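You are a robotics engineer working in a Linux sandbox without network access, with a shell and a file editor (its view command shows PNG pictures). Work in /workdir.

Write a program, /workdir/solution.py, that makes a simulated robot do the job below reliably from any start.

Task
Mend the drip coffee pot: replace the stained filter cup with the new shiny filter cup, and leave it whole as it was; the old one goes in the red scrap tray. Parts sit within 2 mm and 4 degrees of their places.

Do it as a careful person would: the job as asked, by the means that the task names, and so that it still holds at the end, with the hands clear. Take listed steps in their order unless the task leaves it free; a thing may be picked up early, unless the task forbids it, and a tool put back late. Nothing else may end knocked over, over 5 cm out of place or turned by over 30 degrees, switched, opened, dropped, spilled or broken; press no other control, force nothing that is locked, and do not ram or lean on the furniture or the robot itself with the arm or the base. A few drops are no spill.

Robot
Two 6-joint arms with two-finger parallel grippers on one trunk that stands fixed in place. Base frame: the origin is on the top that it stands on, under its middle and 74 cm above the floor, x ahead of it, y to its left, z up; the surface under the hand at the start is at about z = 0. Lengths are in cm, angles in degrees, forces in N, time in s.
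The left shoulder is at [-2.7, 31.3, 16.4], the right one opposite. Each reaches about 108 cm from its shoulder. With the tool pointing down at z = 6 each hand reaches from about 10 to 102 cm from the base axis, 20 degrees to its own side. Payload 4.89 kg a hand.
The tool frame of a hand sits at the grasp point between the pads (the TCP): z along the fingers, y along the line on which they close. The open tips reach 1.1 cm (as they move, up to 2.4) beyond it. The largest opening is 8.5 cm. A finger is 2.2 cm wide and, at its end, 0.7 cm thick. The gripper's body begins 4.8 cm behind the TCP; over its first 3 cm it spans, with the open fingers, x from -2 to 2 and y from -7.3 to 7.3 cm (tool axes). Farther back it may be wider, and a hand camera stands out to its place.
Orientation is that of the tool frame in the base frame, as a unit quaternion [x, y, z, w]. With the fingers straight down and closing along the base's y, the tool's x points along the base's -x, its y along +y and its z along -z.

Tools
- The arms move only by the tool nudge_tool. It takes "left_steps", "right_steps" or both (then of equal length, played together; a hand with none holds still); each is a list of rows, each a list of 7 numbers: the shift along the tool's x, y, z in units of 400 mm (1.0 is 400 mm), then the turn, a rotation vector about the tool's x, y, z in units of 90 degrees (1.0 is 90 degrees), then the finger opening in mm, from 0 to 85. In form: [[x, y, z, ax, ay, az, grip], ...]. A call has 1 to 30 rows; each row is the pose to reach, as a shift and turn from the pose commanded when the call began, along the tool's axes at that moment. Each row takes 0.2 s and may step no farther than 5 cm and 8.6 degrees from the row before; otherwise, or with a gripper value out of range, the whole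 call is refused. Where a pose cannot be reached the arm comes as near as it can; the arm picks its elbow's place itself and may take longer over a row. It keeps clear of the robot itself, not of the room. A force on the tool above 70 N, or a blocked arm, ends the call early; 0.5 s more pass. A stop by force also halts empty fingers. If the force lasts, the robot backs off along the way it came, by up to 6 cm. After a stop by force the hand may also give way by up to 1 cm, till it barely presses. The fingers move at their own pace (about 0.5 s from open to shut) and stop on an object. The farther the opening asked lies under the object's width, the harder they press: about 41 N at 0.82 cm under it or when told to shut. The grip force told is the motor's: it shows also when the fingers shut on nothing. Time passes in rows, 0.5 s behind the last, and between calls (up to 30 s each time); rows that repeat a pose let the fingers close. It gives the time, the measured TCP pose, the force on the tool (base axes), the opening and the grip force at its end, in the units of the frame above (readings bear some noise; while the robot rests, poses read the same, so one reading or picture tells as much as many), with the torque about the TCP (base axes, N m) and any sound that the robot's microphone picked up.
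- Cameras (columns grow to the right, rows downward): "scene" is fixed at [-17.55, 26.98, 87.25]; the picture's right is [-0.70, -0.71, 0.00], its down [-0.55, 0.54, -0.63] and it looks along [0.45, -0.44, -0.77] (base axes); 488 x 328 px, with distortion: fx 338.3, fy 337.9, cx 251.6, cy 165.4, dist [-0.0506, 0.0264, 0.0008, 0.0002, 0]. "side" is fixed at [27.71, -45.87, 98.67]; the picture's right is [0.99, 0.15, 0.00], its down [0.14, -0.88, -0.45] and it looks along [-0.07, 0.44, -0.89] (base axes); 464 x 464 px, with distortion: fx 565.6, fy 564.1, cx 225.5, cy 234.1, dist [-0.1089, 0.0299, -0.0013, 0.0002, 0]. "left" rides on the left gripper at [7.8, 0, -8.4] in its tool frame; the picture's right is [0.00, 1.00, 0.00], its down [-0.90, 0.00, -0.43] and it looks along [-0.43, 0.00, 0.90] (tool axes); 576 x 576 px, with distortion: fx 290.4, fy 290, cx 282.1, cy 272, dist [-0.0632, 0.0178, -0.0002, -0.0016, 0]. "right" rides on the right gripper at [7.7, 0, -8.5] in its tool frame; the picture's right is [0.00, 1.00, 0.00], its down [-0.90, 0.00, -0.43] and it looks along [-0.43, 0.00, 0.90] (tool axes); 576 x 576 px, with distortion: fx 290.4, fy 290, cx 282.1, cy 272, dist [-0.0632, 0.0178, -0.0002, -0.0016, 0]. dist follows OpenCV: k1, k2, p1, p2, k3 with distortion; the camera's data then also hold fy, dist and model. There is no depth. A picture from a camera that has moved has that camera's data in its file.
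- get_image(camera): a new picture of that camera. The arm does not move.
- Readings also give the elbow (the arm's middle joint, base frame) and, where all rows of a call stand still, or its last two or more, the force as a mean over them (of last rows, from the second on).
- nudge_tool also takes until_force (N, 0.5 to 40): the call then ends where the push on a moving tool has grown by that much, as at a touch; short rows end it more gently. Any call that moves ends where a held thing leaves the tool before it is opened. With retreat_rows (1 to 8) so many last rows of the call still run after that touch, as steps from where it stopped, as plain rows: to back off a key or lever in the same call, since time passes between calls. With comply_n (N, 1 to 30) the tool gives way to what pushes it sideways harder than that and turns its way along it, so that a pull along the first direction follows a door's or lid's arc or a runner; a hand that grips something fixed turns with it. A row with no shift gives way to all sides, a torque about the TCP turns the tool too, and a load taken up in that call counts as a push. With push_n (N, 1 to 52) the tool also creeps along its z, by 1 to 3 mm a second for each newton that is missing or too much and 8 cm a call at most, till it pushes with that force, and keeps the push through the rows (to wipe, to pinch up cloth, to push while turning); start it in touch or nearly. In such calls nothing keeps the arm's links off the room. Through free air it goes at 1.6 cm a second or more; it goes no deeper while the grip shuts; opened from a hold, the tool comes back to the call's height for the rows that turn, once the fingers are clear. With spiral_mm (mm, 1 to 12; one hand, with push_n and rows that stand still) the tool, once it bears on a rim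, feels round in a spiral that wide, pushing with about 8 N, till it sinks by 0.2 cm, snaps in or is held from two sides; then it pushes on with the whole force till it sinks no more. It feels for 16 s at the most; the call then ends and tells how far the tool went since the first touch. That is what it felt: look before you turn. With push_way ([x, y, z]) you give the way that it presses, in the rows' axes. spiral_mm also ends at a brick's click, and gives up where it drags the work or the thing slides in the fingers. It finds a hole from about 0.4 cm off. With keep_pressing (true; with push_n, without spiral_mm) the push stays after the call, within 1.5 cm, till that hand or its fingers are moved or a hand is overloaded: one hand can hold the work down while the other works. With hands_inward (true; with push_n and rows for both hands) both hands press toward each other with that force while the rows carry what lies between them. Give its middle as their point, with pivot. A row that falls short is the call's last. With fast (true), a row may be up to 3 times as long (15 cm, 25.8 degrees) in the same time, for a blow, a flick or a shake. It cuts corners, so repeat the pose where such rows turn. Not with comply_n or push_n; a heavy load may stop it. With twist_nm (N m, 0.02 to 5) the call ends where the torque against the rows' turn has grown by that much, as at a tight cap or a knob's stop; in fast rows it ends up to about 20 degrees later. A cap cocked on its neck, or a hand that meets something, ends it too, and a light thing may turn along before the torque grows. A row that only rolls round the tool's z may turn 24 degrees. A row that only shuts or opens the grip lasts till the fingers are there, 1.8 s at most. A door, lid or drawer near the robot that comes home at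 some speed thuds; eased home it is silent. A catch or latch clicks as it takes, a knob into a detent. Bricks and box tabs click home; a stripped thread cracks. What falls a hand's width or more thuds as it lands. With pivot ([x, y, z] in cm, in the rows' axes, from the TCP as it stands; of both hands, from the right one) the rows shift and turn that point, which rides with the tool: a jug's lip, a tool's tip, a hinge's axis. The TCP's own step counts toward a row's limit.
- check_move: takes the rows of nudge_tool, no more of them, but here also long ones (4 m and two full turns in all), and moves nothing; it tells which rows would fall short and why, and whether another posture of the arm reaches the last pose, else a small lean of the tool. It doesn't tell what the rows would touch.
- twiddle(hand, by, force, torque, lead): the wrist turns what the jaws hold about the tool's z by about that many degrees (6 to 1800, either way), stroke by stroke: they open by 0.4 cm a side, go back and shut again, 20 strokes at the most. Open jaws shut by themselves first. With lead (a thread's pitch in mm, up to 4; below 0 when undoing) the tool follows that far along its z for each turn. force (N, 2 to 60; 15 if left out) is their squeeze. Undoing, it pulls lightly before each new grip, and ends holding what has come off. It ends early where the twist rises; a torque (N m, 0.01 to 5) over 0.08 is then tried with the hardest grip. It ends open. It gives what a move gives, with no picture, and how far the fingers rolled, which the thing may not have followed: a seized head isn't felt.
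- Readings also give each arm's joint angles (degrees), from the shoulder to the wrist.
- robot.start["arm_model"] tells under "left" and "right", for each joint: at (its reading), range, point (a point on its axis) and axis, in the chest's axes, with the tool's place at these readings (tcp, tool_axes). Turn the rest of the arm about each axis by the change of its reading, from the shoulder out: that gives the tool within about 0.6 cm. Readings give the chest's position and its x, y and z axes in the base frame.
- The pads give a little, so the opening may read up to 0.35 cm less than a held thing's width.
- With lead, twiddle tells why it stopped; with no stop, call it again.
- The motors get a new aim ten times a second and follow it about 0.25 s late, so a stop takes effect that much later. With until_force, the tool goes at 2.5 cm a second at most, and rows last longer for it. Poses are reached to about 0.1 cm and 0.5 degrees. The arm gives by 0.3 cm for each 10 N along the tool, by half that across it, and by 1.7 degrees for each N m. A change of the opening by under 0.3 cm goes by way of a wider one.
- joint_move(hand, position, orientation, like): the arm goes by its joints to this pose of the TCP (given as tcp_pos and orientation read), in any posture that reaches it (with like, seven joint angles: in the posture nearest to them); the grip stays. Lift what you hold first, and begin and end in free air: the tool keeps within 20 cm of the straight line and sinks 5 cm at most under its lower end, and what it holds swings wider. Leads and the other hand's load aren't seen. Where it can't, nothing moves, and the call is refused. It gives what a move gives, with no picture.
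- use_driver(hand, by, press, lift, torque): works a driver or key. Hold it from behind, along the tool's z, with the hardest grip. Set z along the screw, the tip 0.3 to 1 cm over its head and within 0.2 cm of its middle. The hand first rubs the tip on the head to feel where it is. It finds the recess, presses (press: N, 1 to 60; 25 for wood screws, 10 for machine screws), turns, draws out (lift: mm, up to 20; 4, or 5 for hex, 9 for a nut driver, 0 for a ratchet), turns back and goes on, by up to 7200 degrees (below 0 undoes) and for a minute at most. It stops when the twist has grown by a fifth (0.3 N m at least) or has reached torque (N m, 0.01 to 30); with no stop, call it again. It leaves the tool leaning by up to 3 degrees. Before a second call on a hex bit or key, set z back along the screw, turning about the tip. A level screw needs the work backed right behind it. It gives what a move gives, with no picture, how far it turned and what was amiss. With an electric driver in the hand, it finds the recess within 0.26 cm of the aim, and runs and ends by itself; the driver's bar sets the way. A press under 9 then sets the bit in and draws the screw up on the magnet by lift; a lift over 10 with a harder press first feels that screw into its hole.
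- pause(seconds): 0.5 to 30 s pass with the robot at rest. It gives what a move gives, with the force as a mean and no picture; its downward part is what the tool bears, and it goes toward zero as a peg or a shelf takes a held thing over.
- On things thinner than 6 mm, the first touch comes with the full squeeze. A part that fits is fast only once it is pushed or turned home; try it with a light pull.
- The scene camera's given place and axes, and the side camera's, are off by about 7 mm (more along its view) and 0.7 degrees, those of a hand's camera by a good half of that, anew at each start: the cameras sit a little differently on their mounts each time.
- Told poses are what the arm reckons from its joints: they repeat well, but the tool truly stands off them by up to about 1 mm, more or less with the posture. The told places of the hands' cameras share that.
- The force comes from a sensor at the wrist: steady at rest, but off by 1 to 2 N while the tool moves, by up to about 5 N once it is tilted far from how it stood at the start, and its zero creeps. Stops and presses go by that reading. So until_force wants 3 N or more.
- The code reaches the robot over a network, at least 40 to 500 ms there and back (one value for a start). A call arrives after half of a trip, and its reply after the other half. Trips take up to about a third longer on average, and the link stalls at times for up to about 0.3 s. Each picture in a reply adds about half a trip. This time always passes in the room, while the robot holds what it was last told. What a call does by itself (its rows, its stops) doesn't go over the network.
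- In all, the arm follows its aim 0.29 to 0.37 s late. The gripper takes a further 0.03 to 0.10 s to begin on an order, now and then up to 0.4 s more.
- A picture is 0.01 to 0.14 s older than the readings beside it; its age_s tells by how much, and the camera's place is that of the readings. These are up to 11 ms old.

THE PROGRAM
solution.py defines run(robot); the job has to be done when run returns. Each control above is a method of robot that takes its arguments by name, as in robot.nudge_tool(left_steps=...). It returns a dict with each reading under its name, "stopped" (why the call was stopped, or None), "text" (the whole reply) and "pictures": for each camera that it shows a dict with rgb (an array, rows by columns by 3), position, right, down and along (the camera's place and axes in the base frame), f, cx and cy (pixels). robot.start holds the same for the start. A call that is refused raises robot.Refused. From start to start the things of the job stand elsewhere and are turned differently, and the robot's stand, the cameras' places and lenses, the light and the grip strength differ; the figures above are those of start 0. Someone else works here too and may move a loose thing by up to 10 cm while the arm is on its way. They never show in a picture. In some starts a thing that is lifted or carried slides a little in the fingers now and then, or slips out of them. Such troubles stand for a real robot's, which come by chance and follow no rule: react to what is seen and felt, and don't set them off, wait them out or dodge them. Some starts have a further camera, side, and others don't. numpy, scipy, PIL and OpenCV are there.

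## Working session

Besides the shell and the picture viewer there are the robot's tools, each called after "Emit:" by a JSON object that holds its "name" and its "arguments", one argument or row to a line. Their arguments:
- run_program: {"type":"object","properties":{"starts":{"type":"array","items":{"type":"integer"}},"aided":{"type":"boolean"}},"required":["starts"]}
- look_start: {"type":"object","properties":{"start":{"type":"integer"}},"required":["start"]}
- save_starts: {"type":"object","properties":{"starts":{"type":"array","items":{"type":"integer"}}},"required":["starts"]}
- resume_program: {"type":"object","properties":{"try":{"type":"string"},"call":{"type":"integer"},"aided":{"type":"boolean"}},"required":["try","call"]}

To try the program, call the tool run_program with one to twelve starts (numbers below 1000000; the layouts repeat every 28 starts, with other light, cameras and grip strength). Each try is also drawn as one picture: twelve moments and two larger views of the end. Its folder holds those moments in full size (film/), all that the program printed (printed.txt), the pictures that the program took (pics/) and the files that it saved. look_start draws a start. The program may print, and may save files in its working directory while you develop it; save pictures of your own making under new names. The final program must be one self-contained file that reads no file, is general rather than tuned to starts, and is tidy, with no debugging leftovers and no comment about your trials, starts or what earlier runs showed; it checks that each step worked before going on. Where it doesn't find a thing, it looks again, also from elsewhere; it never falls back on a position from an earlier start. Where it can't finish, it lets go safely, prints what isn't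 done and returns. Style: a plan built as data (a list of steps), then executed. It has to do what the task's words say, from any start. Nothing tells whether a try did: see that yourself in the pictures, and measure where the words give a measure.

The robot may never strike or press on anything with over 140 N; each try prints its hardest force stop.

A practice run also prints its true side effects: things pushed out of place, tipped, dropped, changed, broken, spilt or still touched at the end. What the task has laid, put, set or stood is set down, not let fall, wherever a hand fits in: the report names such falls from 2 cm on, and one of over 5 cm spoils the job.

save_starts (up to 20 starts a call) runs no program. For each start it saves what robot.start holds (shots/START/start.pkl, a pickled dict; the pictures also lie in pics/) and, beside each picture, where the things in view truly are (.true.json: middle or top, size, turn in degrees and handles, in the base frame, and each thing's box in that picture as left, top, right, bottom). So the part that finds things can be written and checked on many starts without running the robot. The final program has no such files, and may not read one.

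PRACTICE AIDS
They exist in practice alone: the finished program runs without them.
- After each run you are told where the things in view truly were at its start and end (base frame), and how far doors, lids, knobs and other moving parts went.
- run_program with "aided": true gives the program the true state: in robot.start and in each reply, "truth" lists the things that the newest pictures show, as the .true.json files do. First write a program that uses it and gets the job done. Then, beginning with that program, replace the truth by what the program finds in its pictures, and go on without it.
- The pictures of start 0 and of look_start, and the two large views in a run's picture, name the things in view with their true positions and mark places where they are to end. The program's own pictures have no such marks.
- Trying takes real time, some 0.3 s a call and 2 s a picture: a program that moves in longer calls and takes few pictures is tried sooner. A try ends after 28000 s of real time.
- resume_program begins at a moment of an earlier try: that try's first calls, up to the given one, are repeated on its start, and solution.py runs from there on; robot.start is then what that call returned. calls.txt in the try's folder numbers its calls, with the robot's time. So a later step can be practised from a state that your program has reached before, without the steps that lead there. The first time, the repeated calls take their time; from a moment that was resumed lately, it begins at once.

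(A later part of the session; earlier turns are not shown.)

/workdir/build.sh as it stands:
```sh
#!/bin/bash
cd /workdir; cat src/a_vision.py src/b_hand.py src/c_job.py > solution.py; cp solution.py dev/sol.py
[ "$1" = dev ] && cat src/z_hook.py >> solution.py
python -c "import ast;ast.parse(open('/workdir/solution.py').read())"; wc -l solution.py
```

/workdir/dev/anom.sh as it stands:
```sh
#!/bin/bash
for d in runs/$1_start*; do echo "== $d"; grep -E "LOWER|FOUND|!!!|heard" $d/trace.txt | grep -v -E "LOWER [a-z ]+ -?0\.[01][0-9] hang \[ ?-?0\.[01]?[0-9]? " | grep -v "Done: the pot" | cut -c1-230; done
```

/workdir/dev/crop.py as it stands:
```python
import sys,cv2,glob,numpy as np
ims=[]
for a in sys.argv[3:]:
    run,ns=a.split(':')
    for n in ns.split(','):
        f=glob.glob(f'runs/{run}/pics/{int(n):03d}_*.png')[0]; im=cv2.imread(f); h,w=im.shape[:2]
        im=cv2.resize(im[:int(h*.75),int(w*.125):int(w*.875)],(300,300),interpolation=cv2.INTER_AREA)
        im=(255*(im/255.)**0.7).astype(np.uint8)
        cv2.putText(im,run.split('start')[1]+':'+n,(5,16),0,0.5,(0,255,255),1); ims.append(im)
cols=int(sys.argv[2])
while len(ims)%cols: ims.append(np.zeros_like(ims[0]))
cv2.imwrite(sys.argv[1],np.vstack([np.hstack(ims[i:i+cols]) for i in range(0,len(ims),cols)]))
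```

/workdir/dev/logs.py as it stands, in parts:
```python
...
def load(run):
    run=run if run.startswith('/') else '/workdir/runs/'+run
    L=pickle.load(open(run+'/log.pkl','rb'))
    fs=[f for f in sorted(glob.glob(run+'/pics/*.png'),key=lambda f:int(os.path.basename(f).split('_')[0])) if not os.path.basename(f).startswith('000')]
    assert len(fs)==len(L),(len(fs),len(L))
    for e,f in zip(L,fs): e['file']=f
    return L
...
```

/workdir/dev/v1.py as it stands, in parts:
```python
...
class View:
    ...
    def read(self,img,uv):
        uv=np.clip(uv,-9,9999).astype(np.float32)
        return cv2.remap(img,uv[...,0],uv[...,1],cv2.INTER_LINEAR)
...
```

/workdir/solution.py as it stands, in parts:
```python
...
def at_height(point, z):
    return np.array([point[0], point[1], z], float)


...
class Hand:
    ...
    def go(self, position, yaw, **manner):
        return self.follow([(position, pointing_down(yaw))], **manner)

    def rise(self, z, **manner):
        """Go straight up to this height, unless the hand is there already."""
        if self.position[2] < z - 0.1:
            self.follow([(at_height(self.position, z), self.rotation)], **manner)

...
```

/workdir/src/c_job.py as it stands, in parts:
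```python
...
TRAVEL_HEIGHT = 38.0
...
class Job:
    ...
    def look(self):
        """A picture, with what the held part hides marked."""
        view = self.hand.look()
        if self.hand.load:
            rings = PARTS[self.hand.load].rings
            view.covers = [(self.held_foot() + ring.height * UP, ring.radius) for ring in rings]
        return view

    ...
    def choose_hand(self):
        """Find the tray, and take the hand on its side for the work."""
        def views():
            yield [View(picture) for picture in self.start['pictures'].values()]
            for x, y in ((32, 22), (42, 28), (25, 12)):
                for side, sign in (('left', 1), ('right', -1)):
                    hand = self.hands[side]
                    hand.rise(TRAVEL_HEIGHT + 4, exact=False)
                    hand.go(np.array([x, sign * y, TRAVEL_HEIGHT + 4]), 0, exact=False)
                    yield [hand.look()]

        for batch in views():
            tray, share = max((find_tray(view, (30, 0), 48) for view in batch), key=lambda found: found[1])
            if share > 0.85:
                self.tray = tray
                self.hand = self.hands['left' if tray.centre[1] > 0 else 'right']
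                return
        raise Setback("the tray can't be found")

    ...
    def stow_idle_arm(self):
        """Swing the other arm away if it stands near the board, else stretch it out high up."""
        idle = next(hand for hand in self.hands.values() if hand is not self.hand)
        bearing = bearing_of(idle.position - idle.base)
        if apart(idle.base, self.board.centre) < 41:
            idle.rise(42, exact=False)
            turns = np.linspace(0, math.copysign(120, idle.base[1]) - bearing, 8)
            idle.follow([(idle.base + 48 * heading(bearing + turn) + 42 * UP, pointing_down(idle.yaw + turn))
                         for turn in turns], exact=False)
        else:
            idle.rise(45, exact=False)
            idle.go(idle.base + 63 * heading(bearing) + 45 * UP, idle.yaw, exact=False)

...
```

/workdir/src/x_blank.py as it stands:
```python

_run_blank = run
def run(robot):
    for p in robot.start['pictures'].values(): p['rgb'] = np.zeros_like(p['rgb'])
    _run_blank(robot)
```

Emit:
{"name": "run_program", "arguments": {
  "starts": [217,232,223],
  "aided": true
}}

```text
start 217: the program ran to its end; ended at 341 s after 190 calls; force stops 0; side effects: none; picture: runs/036_start217/film.png
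truly, at the start (base frame, cm): drip pot middle [25.7, -11.6, 4.2], turned -90.0 degrees; shiny filter cup middle [28.7, -23.9, 4.2], turned -180.0 degrees; drip pot lid middle [25.7, -11.5, 14.5], turned -90.0 degrees; stained filter cup middle [25.7, -11.5, 9.4], turned -90.0 degrees; scrap top [27.9, 14.8, 0.4], turned -100.0 degrees; kitchen scale middle [83.0, -40.0, 16.9], turned 0.0 degrees; drip coffee pot leaflet middle [47.8, -10.2, 13.3], turned -87.0 degrees; dial middle [80.0, -14.0, 20.8], turned to 0.0 degrees (shut 0.0, open 355.0); kitchen scale tare button middle [88.5, -48.6, 17.9], slid to -0.0 (shut 0.0, open 0.2); kitchen timer middle [80.0, -14.0, 17.7], turned 0.0 degrees
truly, at the end (base frame, cm): drip pot middle [25.7, -11.6, 4.2], turned -90.0 degrees; shiny filter cup middle [25.7, -11.4, 9.4], turned -90.0 degrees; drip pot lid middle [25.8, -11.4, 14.5], turned -90.0 degrees; stained filter cup middle [28.0, 14.4, 3.8], turned -90.0 degrees; scrap top [27.9, 14.8, 0.4], turned -100.0 degrees; drip coffee pot leaflet middle [47.8, -10.2, 13.3], turned -87.0 degrees; coffee board middle [25.7, -11.5, 0.4], turned -90.0 degrees
truly, parts that move: dial turns from 0 (shut) to 355 (open) degrees: 0 at the start, 0 to 0 on the way, 0 at the end; kitchen scale tare button slides from 0 (shut) to 2 (open) mm: -0 at the start, -0 to -0 on the way, -0 at the end; bag clip jaw turns from 0 (shut) to 110 (open) degrees: -0 at the start, -0 to -0 on the way, -0 at the end
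Done: the pot is whole with the new cup, and the stained cup is in the tray. @190

start 232: the program ran to its end; ended at 22 s after 17 calls; force stops 0; side effects: none; picture: runs/036_start232/film.png
truly, at the start (base frame, cm): drip pot middle [39.3, -3.4, 4.2], turned 90.0 degrees; shiny filter cup middle [36.3, 8.9, 4.2], turned 0.0 degrees; drip pot lid middle [39.3, -3.5, 14.5], turned 90.0 degrees; stained filter cup middle [39.3, -3.5, 9.4], turned 90.0 degrees; scrap top [38.9, -34.6, 0.4], turned 74.0 degrees; red scrap tray middle [38.9, -34.6, 1.4], turned 74.0 degrees; drip coffee pot leaflet middle [17.4, -3.8, 13.3], turned 85.0 degrees; coffee board middle [39.3, -3.5, 0.4], turned 90.0 degrees
truly, at the end (base frame, cm): drip pot middle [39.3, -3.4, 4.2], turned 90.0 degrees; shiny filter cup middle [36.3, 8.9, 4.2], turned 0.0 degrees; drip pot lid middle [39.3, -3.5, 14.5], turned 90.0 degrees; stained filter cup middle [39.3, -3.5, 9.4], turned 90.0 degrees; scrap top [38.9, -34.6, 0.4], turned 74.0 degrees; red scrap tray middle [38.9, -34.6, 1.4], turned 74.0 degrees; drip coffee pot leaflet middle [17.4, -3.8, 13.3], turned 85.0 degrees; coffee board middle [39.3, -3.5, 0.4], turned 90.0 degrees
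find the tray and choose a hand: the arm was stopped: stopped in row 9 (left hand): the arm was blocked; the commanded pose is now the measured one @2
find the tray and choose a hand: the arm was stopped: stopped in row 2 (left hand): the arm was blocked (upper arm on something outside); the commanded pose is now the measured one @4
find the tray and choose a hand: the arm was stopped: stopped in row 2 (left hand): the arm was blocked (upper arm on something outside); the commanded pose is now the measured one @6
find the tray and choose a hand: the arm was stopped: stopped in row 2 (left hand): the arm was blocked (upper arm on something outside); the commanded pose is now the measured one @8
find the tray and choose a hand: the arm was stopped: stopped in row 2 (left hand): the arm was blocked (upper arm on something outside); the commanded pose is now the measured one @9
find the tray and choose a hand: the arm was stopped: stopped in row 2 (left hand): the arm was blocked (upper arm on something outside); the commanded pose is now the measured one @11
find the tray and choose a hand: the arm was stopped: stopped in row 2 (left hand): the arm was blocked (upper arm on something outside); the commanded pose is now the measured one @12
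find the tray and choose a hand: the arm was stopped: stopped in row 2 (left hand): the arm was blocked (upper arm on something outside); the commanded pose is now the measured one @14
find the tray and choose a hand: the arm was stopped: stopped in row 2 (left hand): the arm was blocked (upper arm on something outside); the commanded pose is now the measured one @15
find the tray and choose a hand: the arm was stopped: stopped in row 2 (left hand): the arm was blocked (upper arm on something outside); the commanded pose is now the measured one @17
Not done: find the tray and choose a hand; find the board; move the other arm out of the way; find the pot and the new cup; take off the lid; take off the spreader dish; take out the press disc; measure the tray; put the stained cup in the tray; fit the new cup; put the press disc back; put the spreader dish back; put the lid back @17

start 223: the program ran to its end; ended at 348 s after 191 calls; force stops 0; side effects: none; picture: runs/036_start223/film.png
truly, at the start (base frame, cm): drip pot middle [25.7, -11.6, 4.2], turned -90.0 degrees; shiny filter cup middle [28.7, -23.9, 4.2], turned -180.0 degrees; drip pot lid middle [25.7, -11.5, 14.5], turned -90.0 degrees; stained filter cup middle [25.7, -11.5, 9.4], turned -90.0 degrees; scrap top [30.4, 14.9, 0.4], turned -92.0 degrees; dial middle [80.0, -14.0, 20.8], turned to 0.0 degrees (shut 0.0, open 355.0); kitchen timer middle [80.0, -14.0, 17.7], turned 0.0 degrees; drip coffee pot leaflet middle [47.7, -21.0, 13.3], turned -87.0 degrees; kitchen scale middle [83.0, -40.0, 16.9], turned 0.0 degrees; red scrap tray middle [30.4, 14.9, 1.4], turned -92.0 degrees; kitchen scale tare button middle [88.5, -48.6, 17.9], slid to -0.0 (shut 0.0, open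 0.2)
truly, at the end (base frame, cm): drip pot middle [25.7, -11.6, 4.2], turned -90.0 degrees; shiny filter cup middle [25.7, -11.6, 9.4], turned -90.0 degrees; drip pot lid middle [25.7, -11.6, 14.5], turned -90.0 degrees; stained filter cup middle [30.5, 14.6, 3.8], turned -91.0 degrees; scrap top [30.4, 14.9, 0.4], turned -92.0 degrees; drip coffee pot leaflet middle [47.7, -21.0, 13.3], turned -87.0 degrees; coffee board middle [25.7, -11.5, 0.4], turned -90.0 degrees
truly, parts that move: dial turns from 0 (shut) to 355 (open) degrees: 0 at the start, 0 to 0 on the way, 0 at the end; kitchen scale tare button slides from 0 (shut) to 2 (open) mm: -0 at the start, -0 to -0 on the way, -0 at the end; bag clip jaw turns from 0 (shut) to 110 (open) degrees: -0 at the start, -0 to -0 on the way, -0 at the end
Done: the pot is whole with the new cup, and the stained cup is in the tray. @191
```

```bash
cd /workdir; dev/anom.sh 036; for d in runs/036_start*; do head -22 $d/trace.txt | cut -c1-150; echo; done
```

```text
== runs/036_start217
== runs/036_start223
== runs/036_start232
!!! find the tray and choose a hand: the arm was stopped: stopped in row 9 (left hand): the arm was blocked; the commanded pose is now the measured one
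!!! find the tray and choose a hand: the arm was stopped: stopped in row 2 (left hand): the arm was blocked (upper arm on something outside); the commanded pose is now the measured one
!!! find the tray and choose a hand: the arm was stopped: stopped in row 2 (left hand): the arm was blocked (upper arm on something outside); the commanded pose is now the measured one
!!! find the tray and choose a hand: the arm was stopped: stopped in row 2 (left hand): the arm was blocked (upper arm on something outside); the commanded pose is now the measured one
!!! find the tray and choose a hand: the arm was stopped: stopped in row 2 (left hand): the arm was blocked (upper arm on something outside); the commanded pose is now the measured one
!!! find the tray and choose a hand: the arm was stopped: stopped in row 2 (left hand): the arm was blocked (upper arm on something outside); the commanded pose is now the measured one
!!! find the tray and choose a hand: the arm was stopped: stopped in row 2 (left hand): the arm was blocked (upper arm on something outside); the commanded pose is now the measured one
!!! find the tray and choose a hand: the arm was stopped: stopped in row 2 (left hand): the arm was blocked (upper arm on something outside); the commanded pose is now the measured one
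!!! find the tray and choose a hand: the arm was stopped: stopped in row 2 (left hand): the arm was blocked (upper arm on something outside); the commanded pose is now the measured one
!!! find the tray and choose a hand: the arm was stopped: stopped in row 2 (left hand): the arm was blocked (upper arm on something outside); the commanded pose is now the measured one
!!! Not done: find the tray and choose a hand; find the board; move the other arm out of the way; find the pot and the new cup; take off the lid; take off the spreader dish; take out the press disc; measure the tray; put the stain
     find_tray (None, 0.0)
     find_tray (None, 0.0)
     find_tray (None, 0.0)
     find_tray (None, 0.0)
1 views t2 [55.98  4.16 42.  ] err [-0.04 -0.02  0.01] yaw 0 op 8.52 F [0.4, 0.1, 0.9]   
2 views t4 [32. 22. 42.] err [ 0.04 -0.05 -0.07] yaw 0 op 8.52 F [0.0, -0.5, 0.3]   
3 PIC 0 choose_hand/views
     find_tray (array([27.37, 14.66,  0.4 ]), np.float64(1.04))
4 locate_board t7 [34.37 -0.34 38.  ] err [-0.04  0.02  0.  ] yaw 0 op 8.52 F [0.1, -0.2, 1.0]   
5 PIC 1 locate_board
     find_board (array([ 25.27, -11.44,   0.8 ]), np.float64(90.0), 0.76)
6 stow_idle_arm t10 [ 55.9 -47.6  42. ] err [ 0.01 -0.01  0.02] yaw 0 op 8.52 F [0.4, -0.5, 0.4]   
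7 stow_idle_arm t17 [-18.   -83.58  42.  ] err [-0.03  0.03 -0.02] yaw -114 op 8.52 F [0.9, 0.7, 0.2]   
8 locate_parts t18 [27.27 -0.44 32.  ] err [-0.01  0.01  0.03] yaw 0 op 8.52 F [0.8, 0.1, 1.0]   
9 PIC 2 locate_parts
10 locate_parts t21 [ 27.27 -22.44  32.  ] err [0.   0.01 0.04] yaw 0 op 8.52 F [0.1, 0.1, 0.3]   
11 PIC 3 locate_parts
12 locate_parts t22 [ 27.27 -22.43  33.  ] err [-0.01  0.03  0.03] yaw 0 op 8.52 F [0.2, 0.1, 0.1]   
13 locate_parts t24 [ 28.27 -11.44  33.  ] err [ 0.   -0.06 -0.05] yaw 0 op 8.52 F [0.4, 0.0, 0.8]   
14 PIC 4 locate_parts
     search lid half 14 d [0.   0.12 0.  ] score 0.86
     search stained cup half 24 d [  2.93 -12.36   0.  ] score 0.89

     find_tray (None, 0.0)
     find_tray (None, 0.0)
     find_tray (None, 0.0)
     find_tray (None, 0.0)
1 views t2 [55.93  4.28 42.  ] err [-0.03  0.02  0.  ] yaw 0 op 8.53 F [0.3, 0.0, -0.3]   
2 views t4 [32. 22. 42.] err [-0.01 -0.01  0.03] yaw 0 op 8.53 F [0.4, 0.2, -0.2]   
3 PIC 0 choose_hand/views
     find_tray (array([30.3 , 14.85,  0.4 ]), np.float64(1.05))
4 locate_board t7 [37.3  -0.15 38.  ] err [ 0.03 -0.06 -0.07] yaw 0 op 8.53 F [0.4, 0.3, -0.4]   
5 PIC 1 locate_board
     find_board (array([ 25.5 , -11.25,   0.8 ]), np.float64(90.0), 0.74)
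6 stow_idle_arm t10 [ 48.91 -51.65  42.  ] err [-0.02  0.    0.  ] yaw -0 op 8.53 F [0.5, 0.6, -0.6]   
8 stow_idle_arm t18 [-18.   -83.56  42.  ] err [ 0.07 -0.04  0.05] yaw -107 op 8.53 F [0.2, 0.2, -0.1]   
9 locate_parts t19 [27.5  -0.25 32.  ] err [-0.01  0.11 -0.03] yaw 0 op 8.53 F [0.5, 0.1, -0.1]   
10 PIC 2 locate_parts
11 locate_parts t22 [ 27.5  -22.25  32.  ] err [ 0.   -0.09 -0.01] yaw 0 op 8.53 F [0.4, 0.4, -0.1]   
12 PIC 3 locate_parts
13 locate_parts t23 [ 27.5  -22.34  33.  ] err [0.03 0.03 0.04] yaw 0 op 8.53 F [0.0, 0.2, -0.2]   
14 locate_parts t25 [ 28.5  -11.25  33.  ] err [-0.03  0.02  0.  ] yaw -0 op 8.53 F [0.4, 0.3, 0.1]   
15 PIC 4 locate_parts
     search lid half 14 d [0.12 0.   0.  ] score 0.83
     search stained cup half 24 d [  3.09 -12.7    0.  ] score 0.88

     find_tray (None, 0.0)
     find_tray (None, 0.0)
     find_tray (None, 0.0)
     find_tray (None, 0.0)
1 views t2 [65.88 19.22 42.  ] err [-0.03 -0.02  0.01] yaw 0 op 8.51 F [0.0, 0.3, -0.3]   
2 views t4 [32. 22. 42.] err [ 7.11 -0.54 -0.16] yaw 0 op 8.51 F [0.4, -0.3, -0.2] stopped in row 9 (left hand):   
!!! find the tray and choose a hand: the arm was stopped: stopped in row 9 (left hand): the arm was blocked; the commanded pose is now the measured on
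     find_tray (None, 0.0)
     find_tray (None, 0.0)
     find_tray (None, 0.0)
     find_tray (None, 0.0)
3 views t6 [39.11 21.46 42.  ] err [ 0.01  0.01 -0.02] yaw 0 op 8.51 F [0.0, -0.1, 0.1]   
4 views t7 [32. 22. 42.] err [ 6.93 -0.47 -0.16] yaw 0 op 8.51 F [0.3, -0.3, -0.2] stopped in row 2 (left hand):   
!!! find the tray and choose a hand: the arm was stopped: stopped in row 2 (left hand): the arm was blocked (upper arm on something outside); the comm
     find_tray (None, 0.0)
     find_tray (None, 0.0)
     find_tray (None, 0.0)
     find_tray (None, 0.0)
5 views t8 [38.93 21.53 42.  ] err [ 0.06  0.   -0.02] yaw 0 op 8.51 F [-0.3, -0.1, -0.2]   
6 views t9 [32. 22. 42.] err [ 6.78 -0.43 -0.15] yaw 0 op 8.51 F [0.1, 0.0, -0.2] stopped in row 2 (left hand):   
!!! find the tray and choose a hand: the arm was stopped: stopped in row 2 (left hand): the arm was blocked (upper arm on something outside); the comm
     find_tray (None, 0.0)
```

View /workdir/runs/036_start232/film.png

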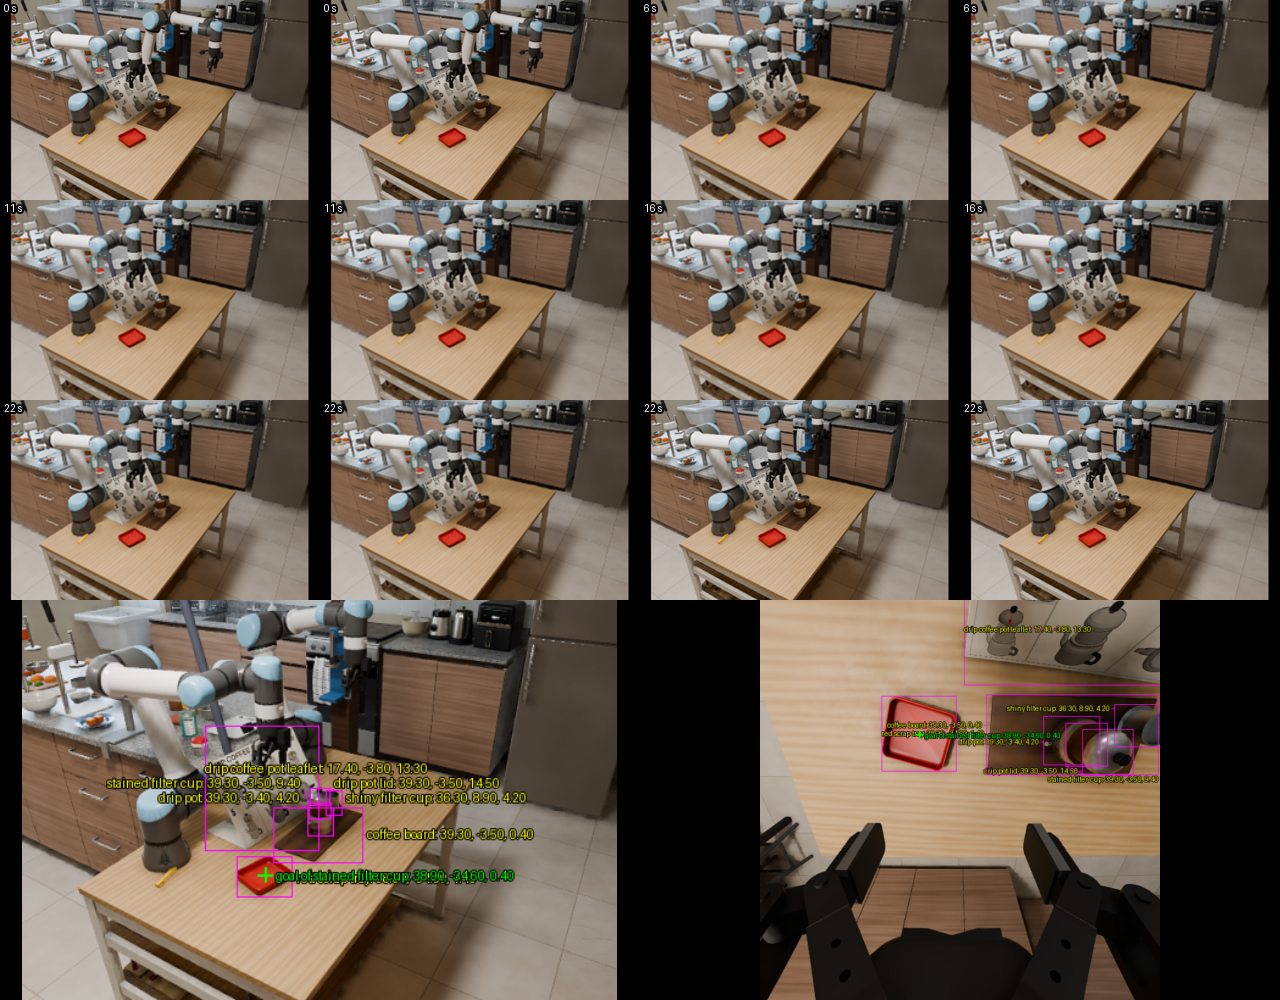

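```bash
cd /workdir; python - <<'E'
p='src/c_job.py'; s=open(p).read()
a=s.index("            for x, y in ((32, 22), (42, 28), (25, 12)):"); b=s.index("        for batch in views():")
s=s[:a]+'''            for yaw, hand in product((0, -80, 80), self.hands.values()):
                hand.go(at_height(hand.position, TRAVEL_HEIGHT + 4), yaw, exact=False)
                yield [hand.look()]

'''+s[b:]
open(p,'w').write(s)
E
./build.sh dev; cat src/x_blank.py >> solution.py; python - <<'E'
import pickle
for s in range(28):
    st=pickle.load(open(f'/workdir/shots/{s}/start.pkl','rb')); print(s,st['left_tcp_pos'],st['right_tcp_pos'],end=' | ')
E
```

```text
1473 solution.py
0 [38.76, -1.69, 37.8] [40.99, -44.89, 33.16] | 1 [56.08, -1.25, 32.31] [50.2, -56.42, 32.09] | 2 [38.8, -1.0, 37.11] [44.26, -41.21, 32.27] | 3 [65.36, 28.19, 27.28] [47.49, -29.88, 39.7] | 4 [47.38, -2.74, 40.37] [47.36, -62.57, 32.51] | 5 [55.63, 7.18, 36.65] [42.63, -42.74, 35.49] | 6 [38.7, -3.1, 36.38] [39.01, -46.68, 34.25] | 7 [55.98, -3.18, 30.53] [43.75, -47.28, 33.95] | 8 [61.15, 21.17, 39.93] [38.4, -27.94, 30.3] | 9 [38.77, -2.46, 36.31] [42.05, -46.4, 33.59] | 10 [38.75, -2.66, 36.47] [42.92, -63.47, 40.56] | 11 [55.91, 4.68, 35.97] [45.56, -49.58, 36.24] | 12 [47.47, -1.31, 40.42] [53.05, -42.41, 30.6] | 13 [65.38, 28.22, 27.12] [49.81, -25.83, 35.17] | 14 [38.48, -5.01, 36.65] [40.85, -45.43, 34.58] | 15 [38.1, -7.62, 40.66] [41.99, -52.65, 39.93] | 16 [51.32, 28.16, 31.5] [57.99, -31.57, 31.42] | 17 [38.35, 28.2, 34.86] [61.69, -33.98, 34.95] | 18 [60.96, 21.72, 39.43] [49.25, -26.82, 33.13] | 19 [55.96, -4.13, 32.87] [45.67, -62.01, 33.2] | 20 [56.07, -1.15, 33.93] [50.32, -48.32, 41.04] | 21 [47.24, 4.99, 39.77] [59.2, -47.11, 36.36] | 22 [38.81, -0.77, 37.06] [36.41, -52.02, 36.7] | 23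 [56.03, -2.87, 31.23] [51.56, -52.02, 36.65] | 24 [38.86, -1.13, 35.75] [38.87, -54.99, 35.01] | 25 [38.79, -0.81, 36.61] [47.36, -57.89, 34.08] | 26 [38.86, -0.27, 38.39] [40.26, -46.46, 36.27] | 27 [56.07, -2.07, 33.36] [49.49, -49.36, 39.46] | 
```

```bash
cd /workdir; python - <<'E'
p='src/c_job.py'; s=open(p).read()
a='''            idle.rise(45, exact=False)
'''
assert s.count(a)==1
s=s.replace(a,'')
open(p,'w').write(s)
E
./build.sh dev; cat src/x_blank.py >> solution.py
```

```text
1472 solution.py
```

Emit:
{"name": "run_program", "arguments": {
  "starts": [232,241,225,243],
  "aided": true
}}

```text
start 232: the program ran to its end; ended at 329 s after 190 calls; force stops 0; side effects: none; picture: runs/037_start232/film.png
truly, at the start (base frame, cm): drip pot middle [39.3, -3.4, 4.2], turned 90.0 degrees; shiny filter cup middle [36.3, 8.9, 4.2], turned 0.0 degrees; drip pot lid middle [39.3, -3.5, 14.5], turned 90.0 degrees; stained filter cup middle [39.3, -3.5, 9.4], turned 90.0 degrees; scrap top [38.9, -34.6, 0.4], turned 74.0 degrees; red scrap tray middle [38.9, -34.6, 1.4], turned 74.0 degrees; drip coffee pot leaflet middle [17.4, -3.8, 13.3], turned 85.0 degrees; coffee board middle [39.3, -3.5, 0.4], turned 90.0 degrees
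truly, at the end (base frame, cm): drip pot middle [39.3, -3.4, 4.2], turned 90.0 degrees; shiny filter cup middle [39.3, -3.5, 9.4], turned 91.0 degrees; drip pot lid middle [39.3, -3.4, 14.5], turned 90.0 degrees; stained filter cup middle [39.0, -34.2, 3.8], turned 90.0 degrees; scrap top [38.9, -34.6, 0.4], turned 74.0 degrees; coffee board middle [39.3, -3.5, 0.4], turned 90.0 degrees; drip coffee pot leaflet middle [19.2, -4.3, 13.3], turned 89.0 degrees
truly, parts that move: bag clip jaw turns from 0 (shut) to 110 (open) degrees: -0 at the start, -0 to -0 on the way, -0 at the end
Done: the pot is whole with the new cup, and the stained cup is in the tray. @190

start 241: the program ran to its end; ended at 331 s after 194 calls; force stops 0; side effects: none; picture: runs/037_start241/film.png
truly, at the start (base frame, cm): drip pot middle [38.6, -3.3, 4.2], turned 91.0 degrees; shiny filter cup middle [35.3, 8.9, 4.2], turned 1.0 degrees; drip pot lid middle [38.6, -3.4, 14.5], turned 91.0 degrees; stained filter cup middle [38.6, -3.4, 9.4], turned 91.0 degrees; scrap top [33.5, -32.6, 0.4], turned 114.0 degrees
truly, at the end (base frame, cm): drip pot middle [38.6, -3.3, 4.2], turned 91.0 degrees; shiny filter cup middle [38.6, -3.3, 9.4], turned 91.0 degrees; drip pot lid middle [38.6, -3.5, 14.5], turned 91.0 degrees; stained filter cup middle [33.6, -32.4, 3.8], turned 91.0 degrees; scrap top [33.5, -32.6, 0.4], turned 114.0 degrees; coffee board middle [38.6, -3.4, 0.4], turned 91.0 degrees; drip coffee pot leaflet middle [17.1, 3.8, 13.3], turned 91.0 degrees
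truly, parts that move: bag clip jaw turns from 0 (shut) to 110 (open) degrees: -0 at the start, -0 to -0 on the way, -0 at the end
Done: the pot is whole with the new cup, and the stained cup is in the tray. @194

start 225: the program ran to its end; ended at 338 s after 196 calls; force stops 0; side effects: none; picture: runs/037_start225/film.png
truly, at the start (base frame, cm): drip pot middle [15.7, -11.6, 4.2], turned -90.0 degrees; shiny filter cup middle [18.7, -23.9, 4.2], turned 180.0 degrees; drip pot lid middle [15.7, -11.5, 14.5], turned -90.0 degrees; stained filter cup middle [15.7, -11.5, 9.4], turned -90.0 degrees; scrap top [15.7, 18.9, 0.4], turned -115.0 degrees; drip coffee pot leaflet middle [38.6, -19.9, 13.3], turned -85.0 degrees; dial middle [70.0, -14.0, 20.8], turned to 0.0 degrees (shut 0.0, open 355.0); kitchen timer middle [70.0, -14.0, 17.7], turned 0.0 degrees; coffee board middle [15.7, -11.5, 0.4], turned -90.0 degrees; kitchen scale middle [73.0, -40.0, 16.9], turned 0.0 degrees; kitchen scale tare button middle [78.5, -48.6, 17.9], slid to -0.0 (shut 0.0, open 0.2)
truly, at the end (base frame, cm): drip pot middle [15.7, -11.5, 4.2], turned -90.0 degrees; shiny filter cup middle [15.7, -11.4, 9.4], turned -90.0 degrees; water spreader dish middle [15.7, -11.4, 12.9], turned -90.0 degrees; drip pot lid middle [-6.4, -14.2, 2.3], turned -50.0 degrees; stained filter cup middle [15.8, 18.5, 3.8], turned -90.0 degrees; scrap top [15.7, 18.9, 0.4], turned -115.0 degrees; drip coffee pot leaflet middle [38.6, -19.9, 13.3], turned -85.0 degrees; coffee board middle [15.7, -11.5, 0.4], turned -90.0 degrees
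truly, parts that move: dial turns from 0 (shut) to 355 (open) degrees: 0 at the start, 0 to 0 on the way, 0 at the end; kitchen scale tare button slides from 0 (shut) to 2 (open) mm: -0 at the start, -0 to -0 on the way, -0 at the end; bag clip jaw turns from 0 (shut) to 110 (open) degrees: -0 at the start, -0 to -0 on the way, -0 at the end
Done: the pot is whole with the new cup, and the stained cup is in the tray. @196

start 243: the program ran to its end; ended at 357 s after 211 calls; force stops 0; side effects: none; picture: runs/037_start243/film.png
truly, at the start (base frame, cm): drip pot middle [15.7, -11.6, 4.2], turned -90.0 degrees; shiny filter cup middle [18.7, -23.9, 4.2], turned 180.0 degrees; drip pot lid middle [15.7, -11.5, 14.5], turned -90.0 degrees; stained filter cup middle [15.7, -11.5, 9.4], turned -90.0 degrees; scrap top [16.5, 15.3, 0.4], turned -75.0 degrees; dial middle [70.0, -14.0, 20.8], turned to 0.0 degrees (shut 0.0, open 355.0); kitchen timer middle [70.0, -14.0, 17.7], turned 0.0 degrees; drip coffee pot leaflet middle [39.0, -4.5, 13.3], turned -100.0 degrees; empty can middle [87.0, -10.0, 21.9], turned 0.0 degrees; empty can middle [84.0, -23.0, 21.9], turned 0.0 degrees; kitchen scale middle [73.0, -40.0, 16.9], turned 0.0 degrees; kitchen scale tare button middle [78.5, -48.6, 17.9], slid to -0.0 (shut 0.0, open 0.2)
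truly, at the end (base frame, cm): drip pot middle [15.7, -11.6, 4.2], turned -90.0 degrees; shiny filter cup middle [15.7, -11.5, 9.4], turned -94.0 degrees; drip pot lid middle [15.7, -11.6, 14.5], turned -31.0 degrees; stained filter cup middle [16.6, 14.9, 3.8], turned -88.0 degrees; scrap top [16.5, 15.3, 0.4], turned -75.0 degrees; drip coffee pot leaflet middle [39.0, -4.5, 13.3], turned -100.0 degrees; coffee board middle [15.7, -11.5, 0.4], turned -90.0 degrees
truly, parts that move: dial turns from 0 (shut) to 355 (open) degrees: 0 at the start, 0 to 0 on the way, 0 at the end; kitchen scale tare button slides from 0 (shut) to 2 (open) mm: -0 at the start, -0 to -0 on the way, -0 at the end; bag clip jaw turns from 0 (shut) to 110 (open) degrees: -0 at the start, -0 to -0 on the way, -0 at the end
put the lid back: the lid is no longer where it was seen @179
Done: the pot is whole with the new cup, and the stained cup is in the tray. @211
```

```bash
cd /workdir; dev/anom.sh 037; for d in runs/037_start*; do head -24 $d/trace.txt | grep -v "None, 0.0" | grep -E "views|tray|stow|board" | cut -c1-120; echo; done
```

```text
== runs/037_start225
  LOWER lid -0.30 hang [-1.13  0.09  6.36]
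191 put_on_pot/let_go t332 [ 14.54 -11.4   18.26] err [ 0.    0.   -0.01] yaw -0 op 2.79 F [0.1, 0.6, 0.6]   ['heard: thud']
== runs/037_start232
== runs/037_start241
== runs/037_start243
!!! put the lid back: the lid is no longer where it was seen
  FOUND lid middle [14.74 -1.3   3.05] tilt 0 bearing 0 ['pot', 'new cup', 'disc', 'dish'] TRUE ([14.8, -1.3, 3.1], 0)
1 views t2 [38.38 -6.01 42.  ] err [-0.03  0.03  0.02] yaw 0 op 8.52 F [0.3, 0.5, -0.5]   
2 PIC 0 choose_hand/views
     find_tray (array([18.6, 19.2,  0.4]), np.float64(0.78))
3 views t3 [ 46.9  -60.47  42.  ] err [0.04 0.05 0.03] yaw 0 op 8.52 F [-0.3, 0.0, -0.1]   
4 PIC 1 choose_hand/views
5 views t7 [38.35 -5.98 42.  ] err [ 0.    0.   -0.02] yaw -80 op 8.52 F [0.0, 0.1, -0.1]   
6 PIC 2 choose_hand/views
     find_tray (array([15.39, 12.66,  0.4 ]), np.float64(0.24))
7 views t10 [ 46.94 -60.42  42.  ] err [ 0.01  0.   -0.01] yaw -80 op 8.52 F [-0.1, 0.1, -0.1]   
8 PIC 3 choose_hand/views
9 views t16 [38.35 -5.98 42.  ] err [ 0.02 -0.01  0.  ] yaw 80 op 8.52 F [-0.3, 0.5, 0.0]   
10 PIC 4 choose_hand/views
     find_tray (array([15.51, 20.21,  0.4 ]), np.float64(1.12))
11 locate_board t19 [22.51  5.21 38.  ] err [ 0.05  0.09 -0.07] yaw -0 op 8.52 F [0.2, 0.1, -0.4]   
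12 PIC 5 locate_board
     find_board (array([ 16.71, -11.29,   0.8 ]), np.float64(90.0), 0.77)
13 stow_idle_arm t26 [-18.02 -83.56  42.  ] err [-0.12  0.27 -0.31] yaw -176 op 8.52 F [0.1, -0.4, 0.0]   

1 views t2 [65.88 19.22 42.  ] err [-0.03 -0.02  0.01] yaw 0 op 8.51 F [0.0, 0.3, -0.3]   
2 PIC 0 choose_hand/views
3 views t3 [ 38.95 -27.03  42.  ] err [-0.02 -0.01  0.01] yaw 0 op 8.51 F [1.1, 0.4, -0.3]   
4 PIC 1 choose_hand/views
     find_tray (array([ 38.95, -34.67,   0.4 ]), np.float64(1.03))
5 locate_board t5 [ 45.95 -19.67  38.  ] err [ 0.03 -0.02 -0.05] yaw 0 op 8.51 F [-0.3, 0.1, -0.2]   
6 PIC 2 locate_board
     find_board (array([39.25, -3.47,  0.8 ]), np.float64(90.0), 0.79)
7 stow_idle_arm t8 [64.87 19.57 45.  ] err [0.04 0.05 0.01] yaw 0 op 8.51 F [-0.1, -0.5, -0.3]   

1 views t2 [61.66 19.73 42.  ] err [-0.03  0.   -0.04] yaw 0 op 8.53 F [-0.5, -0.3, 1.0]   
2 PIC 0 choose_hand/views
3 views t3 [ 64.75 -44.59  42.  ] err [-0.04  0.04  0.  ] yaw 0 op 8.53 F [-0.3, -0.2, -0.4]   
4 PIC 1 choose_hand/views
     find_tray (array([ 40.35, -34.65,   0.4 ]), np.float64(0.0))
5 views t7 [61.63 19.73 42.  ] err [0.   0.01 0.05] yaw -80 op 8.53 F [-0.3, -0.2, -0.1]   
6 PIC 2 choose_hand/views
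     find_tray (array([ 27.62, -29.77,   0.4 ]), np.float64(0.13))
7 views t10 [ 64.71 -44.55  42.  ] err [ 0.    0.01 -0.04] yaw -80 op 8.53 F [-0.5, 0.4, -0.3]   
8 PIC 3 choose_hand/views
     find_tray (array([ 32.63, -32.15,   0.4 ]), np.float64(1.1))
9 locate_board t14 [ 39.63 -17.15  38.  ] err [ 0.12 -0.03  0.08] yaw -0 op 8.53 F [-0.1, -0.3, 0.6]   
10 PIC 4 locate_board
     find_board (array([38.33, -3.35,  0.8 ]), np.float64(91.5), 0.75)
11 stow_idle_arm t17 [64.49 18.6  45.  ] err [-0.01 -0.07 -0.03] yaw -80 op 8.53 F [0.0, 0.1, -0.3]   

1 views t2 [56.03 -2.68 42.  ] err [-0.04  0.01  0.03] yaw -0 op 8.53 F [0.4, 0.1, 0.0]   
2 PIC 0 choose_hand/views
3 views t3 [ 45.6 -55.3  42. ] err [-0.01  0.04  0.02] yaw -0 op 8.53 F [0.3, -0.1, 0.0]   
4 PIC 1 choose_hand/views
5 views t6 [55.99 -2.67 42.  ] err [ 0.01  0.01 -0.02] yaw -80 op 8.53 F [0.0, -0.4, -0.1]   
6 PIC 2 choose_hand/views
     find_tray (array([17.84, 12.04,  0.4 ]), np.float64(0.43))
7 views t10 [ 45.59 -55.26  42.  ] err [ 0.    0.01 -0.01] yaw -80 op 8.53 F [0.1, 0.6, 0.0]   
8 PIC 3 choose_hand/views
9 views t16 [56.   -2.66 42.  ] err [ 0.02  0.   -0.01] yaw 80 op 8.53 F [0.4, 0.4, 0.3]   
10 PIC 4 choose_hand/views
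     find_tray (array([14.98, 16.31,  0.4 ]), np.float64(1.11))
11 locate_board t19 [21.98  1.31 38.  ] err [-0.01 -0.06 -0.08] yaw 0 op 8.53 F [-0.2, 0.5, -0.5]   
12 PIC 5 locate_board
     find_board (array([ 15.88, -11.29,   0.8 ]), np.float64(90.0), 0.75)
14 stow_idle_arm t28 [-18.02 -83.56  42.  ] err [ 0.06 -0.02  0.06] yaw 179 op 8.53 F [0.3, -0.2, -0.1]   
```

```bash
cd /workdir; tail -32 runs/037_start225/trace.txt | sed 's/transfer\///; s/put_on_pot\///' | cut -c1-190; L=$(ls runs/037_start225/pics | grep png | tail -8 | cut -c1-3 | sed 's/^0*//' | tr '\n' ',' | sed 's/,$//'); echo $L; python dev/crop.py pics/tA.png 4 037_start225:$L; cat dev/logs.py
```

```text
178 PIC 51 pick/look
     search lid half 0.16 d [-0.08 -0.08  0.  ] score 0.77
     search lid half 0.8 d [-0.08 -0.08  0.  ] score 0.77
     fit lid n2 [21.23  1.02  0.8 ] d [ 0. -0.  0.] tilt 0.0
179 pick t312 [21.23  1.02  6.1 ] err [ 0.    0.03 -0.03] yaw -0 op 2.79 F [0.6, -0.1, 0.1]   
180 pick t313 [21.23  1.05  6.07] err [ 0.02 -0.01  0.03] yaw -0 op 1.79 F [0.4, -0.4, 1.4]   
181 pick t314 [21.23  1.02  6.4 ] err [-0.06 -0.02 -0.03] yaw -0 op 1.79 F [0.8, 0.3, -0.6]  HELD err [-0.02  0.03  0.07] tilt 1 
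182 pick t315 [21.23  1.02  7.1 ] err [ 0.04 -0.03  0.01] yaw 0 op 1.79 F [-0.2, 0.3, -0.9]  HELD err [-0.09 -0.02  0.01] tilt 0 
183 pick t318 [21.23  1.02 21.8 ] err [-0.08  0.06  0.04] yaw -0 op 1.79 F [-0.2, 0.4, -1.2]  HELD err [-0.06 -0.02  0.04] tilt 0 
184 insert/sight/look_down_on/travel t320 [ 22.68 -11.27  21.8 ] err [ 0.06  0.02 -0.05] yaw -0 op 1.79 F [-0.1, 1.1, -0.7]  HELD err [-0.07  0.05  0.05] tilt 0 
185 PIC 52 insert/sight/look_down_on/look
     search dish half 2.0 d [0. 0. 0.] score 0.93
     fit dish n1 [ 15.69 -11.27  11.61] d [ 0.01 -0.    0.01] tilt 0.0
186 insert/carry_over/travel t323 [ 15.72 -11.27  21.8 ] err [-0.05 -0.03  0.01] yaw 0 op 1.79 F [0.5, 0.4, -0.4]  HELD err [-0.05 -0.    0.01] tilt 0 
187 PIC 53 insert/carry_over/look
     fit lid n1 [ 16.8  -11.21  15.45] d [-0.01  0.09  0.04] tilt 0.0
188 insert/lower t324 [ 14.57 -11.36  21.81] err [ 0.04 -0.01  0.09] yaw -0 op 1.79 F [0.7, 0.4, 0.0]  HELD err [ 1.14  0.11 -1.06] tilt 0 
189 insert/lower t326 [ 14.57 -11.36  21.06] err [ 0.01 -0.01 -0.11] yaw 0 op 1.79 F [0.1, 0.4, 0.2]  HELD err [ 1.11  0.12 -1.11] tilt 0 
190 insert/lower t330 [ 14.57 -11.36  16.7 ] err [-0.03 -0.04  1.56] yaw -0 op 1.79 F [0.1, 0.6, 1.3] stopped in row 21 (left hand): HELD err [ 1.07  0.09 -1.1 ] tilt 0 
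  LOWER lid -0.30 hang [-1.13  0.09  6.36]
191 let_go t332 [ 14.54 -11.4   18.26] err [ 0.    0.   -0.01] yaw -0 op 2.79 F [0.1, 0.6, 0.6]   ['heard: thud']
192 let_go t333 [ 14.54 -11.4   20.6 ] err [-0.02  0.04  0.06] yaw -0 op 2.79 F [0.0, 0.1, -0.4]   
193 PIC 54 let_go/look
     search lid half 0.3 d [-0.32 -0.24  0.  ] score 0.21
     search lid half 0.3 d [-0.16 -0.32  0.  ] score 0.23
194 inspect/look_down_on/travel t335 [ 22.7  -11.27  20.9 ] err [ 0.06  0.04 -0.08] yaw 0 op 2.79 F [-0.2, 0.3, 0.1]   
195 PIC 55 inspect/look_down_on/look
     search lid half 1.0 d [ 0.16 -0.4   0.  ] score 0.42
     fit lid n2 [ 15.84 -11.62  12.28] d [-0.02  0.05  0.08] tilt 1.1
     fit lid n1 [ 15.86 -11.66  12.2 ] d [-0.    0.01  0.  ] tilt 0.0
196 withdraw t338 [ 22.76 -11.23  38.  ] err [-0.1   0.06  0.08] yaw 0 op 8.52 F [0.3, 0.5, -0.3]   
!!! Done: the pot is whole with the new cup, and the stained cup is in the tray.
200,202,205,208,216,218,225,227
import pickle,glob,cv2,numpy as np,os
def load(run):
    run=run if run.startswith('/') else '/workdir/runs/'+run
    L=pickle.load(open(run+'/log.pkl','rb'))
    fs=[f for f in sorted(glob.glob(run+'/pics/*.png'),key=lambda f:int(os.path.basename(f).split('_')[0])) if not os.path.basename(f).startswith('000')]
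    assert len(fs)==len(L),(len(fs),len(L))
    for e,f in zip(L,fs): e['file']=f
    return L
def pic(e):
    c=dict(e['cam']); c['rgb']=cv2.imread(e['file'])[:,:,::-1].copy(); return c
def tile(ims,cols,out='/workdir/pics/t.png'):
    ims=list(ims)
    while len(ims)%cols: ims.append(np.zeros_like(ims[0]))
    cv2.imwrite(out,np.vstack([np.hstack(ims[i:i+cols]) for i in range(0,len(ims),cols)]))
def crop(e,box=(138,60,438,400),s=1.0,label=None):
    im=cv2.imread(e['file'])[box[1]:box[3],box[0]:box[2]]
    im=cv2.resize(im,None,fx=s,fy=s,interpolation=cv2.INTER_CUBIC if s>1 else cv2.INTER_AREA)
    cv2.putText(im,label or e['tag'],(3,14),0,0.5,(0,255,255),1); return im
```

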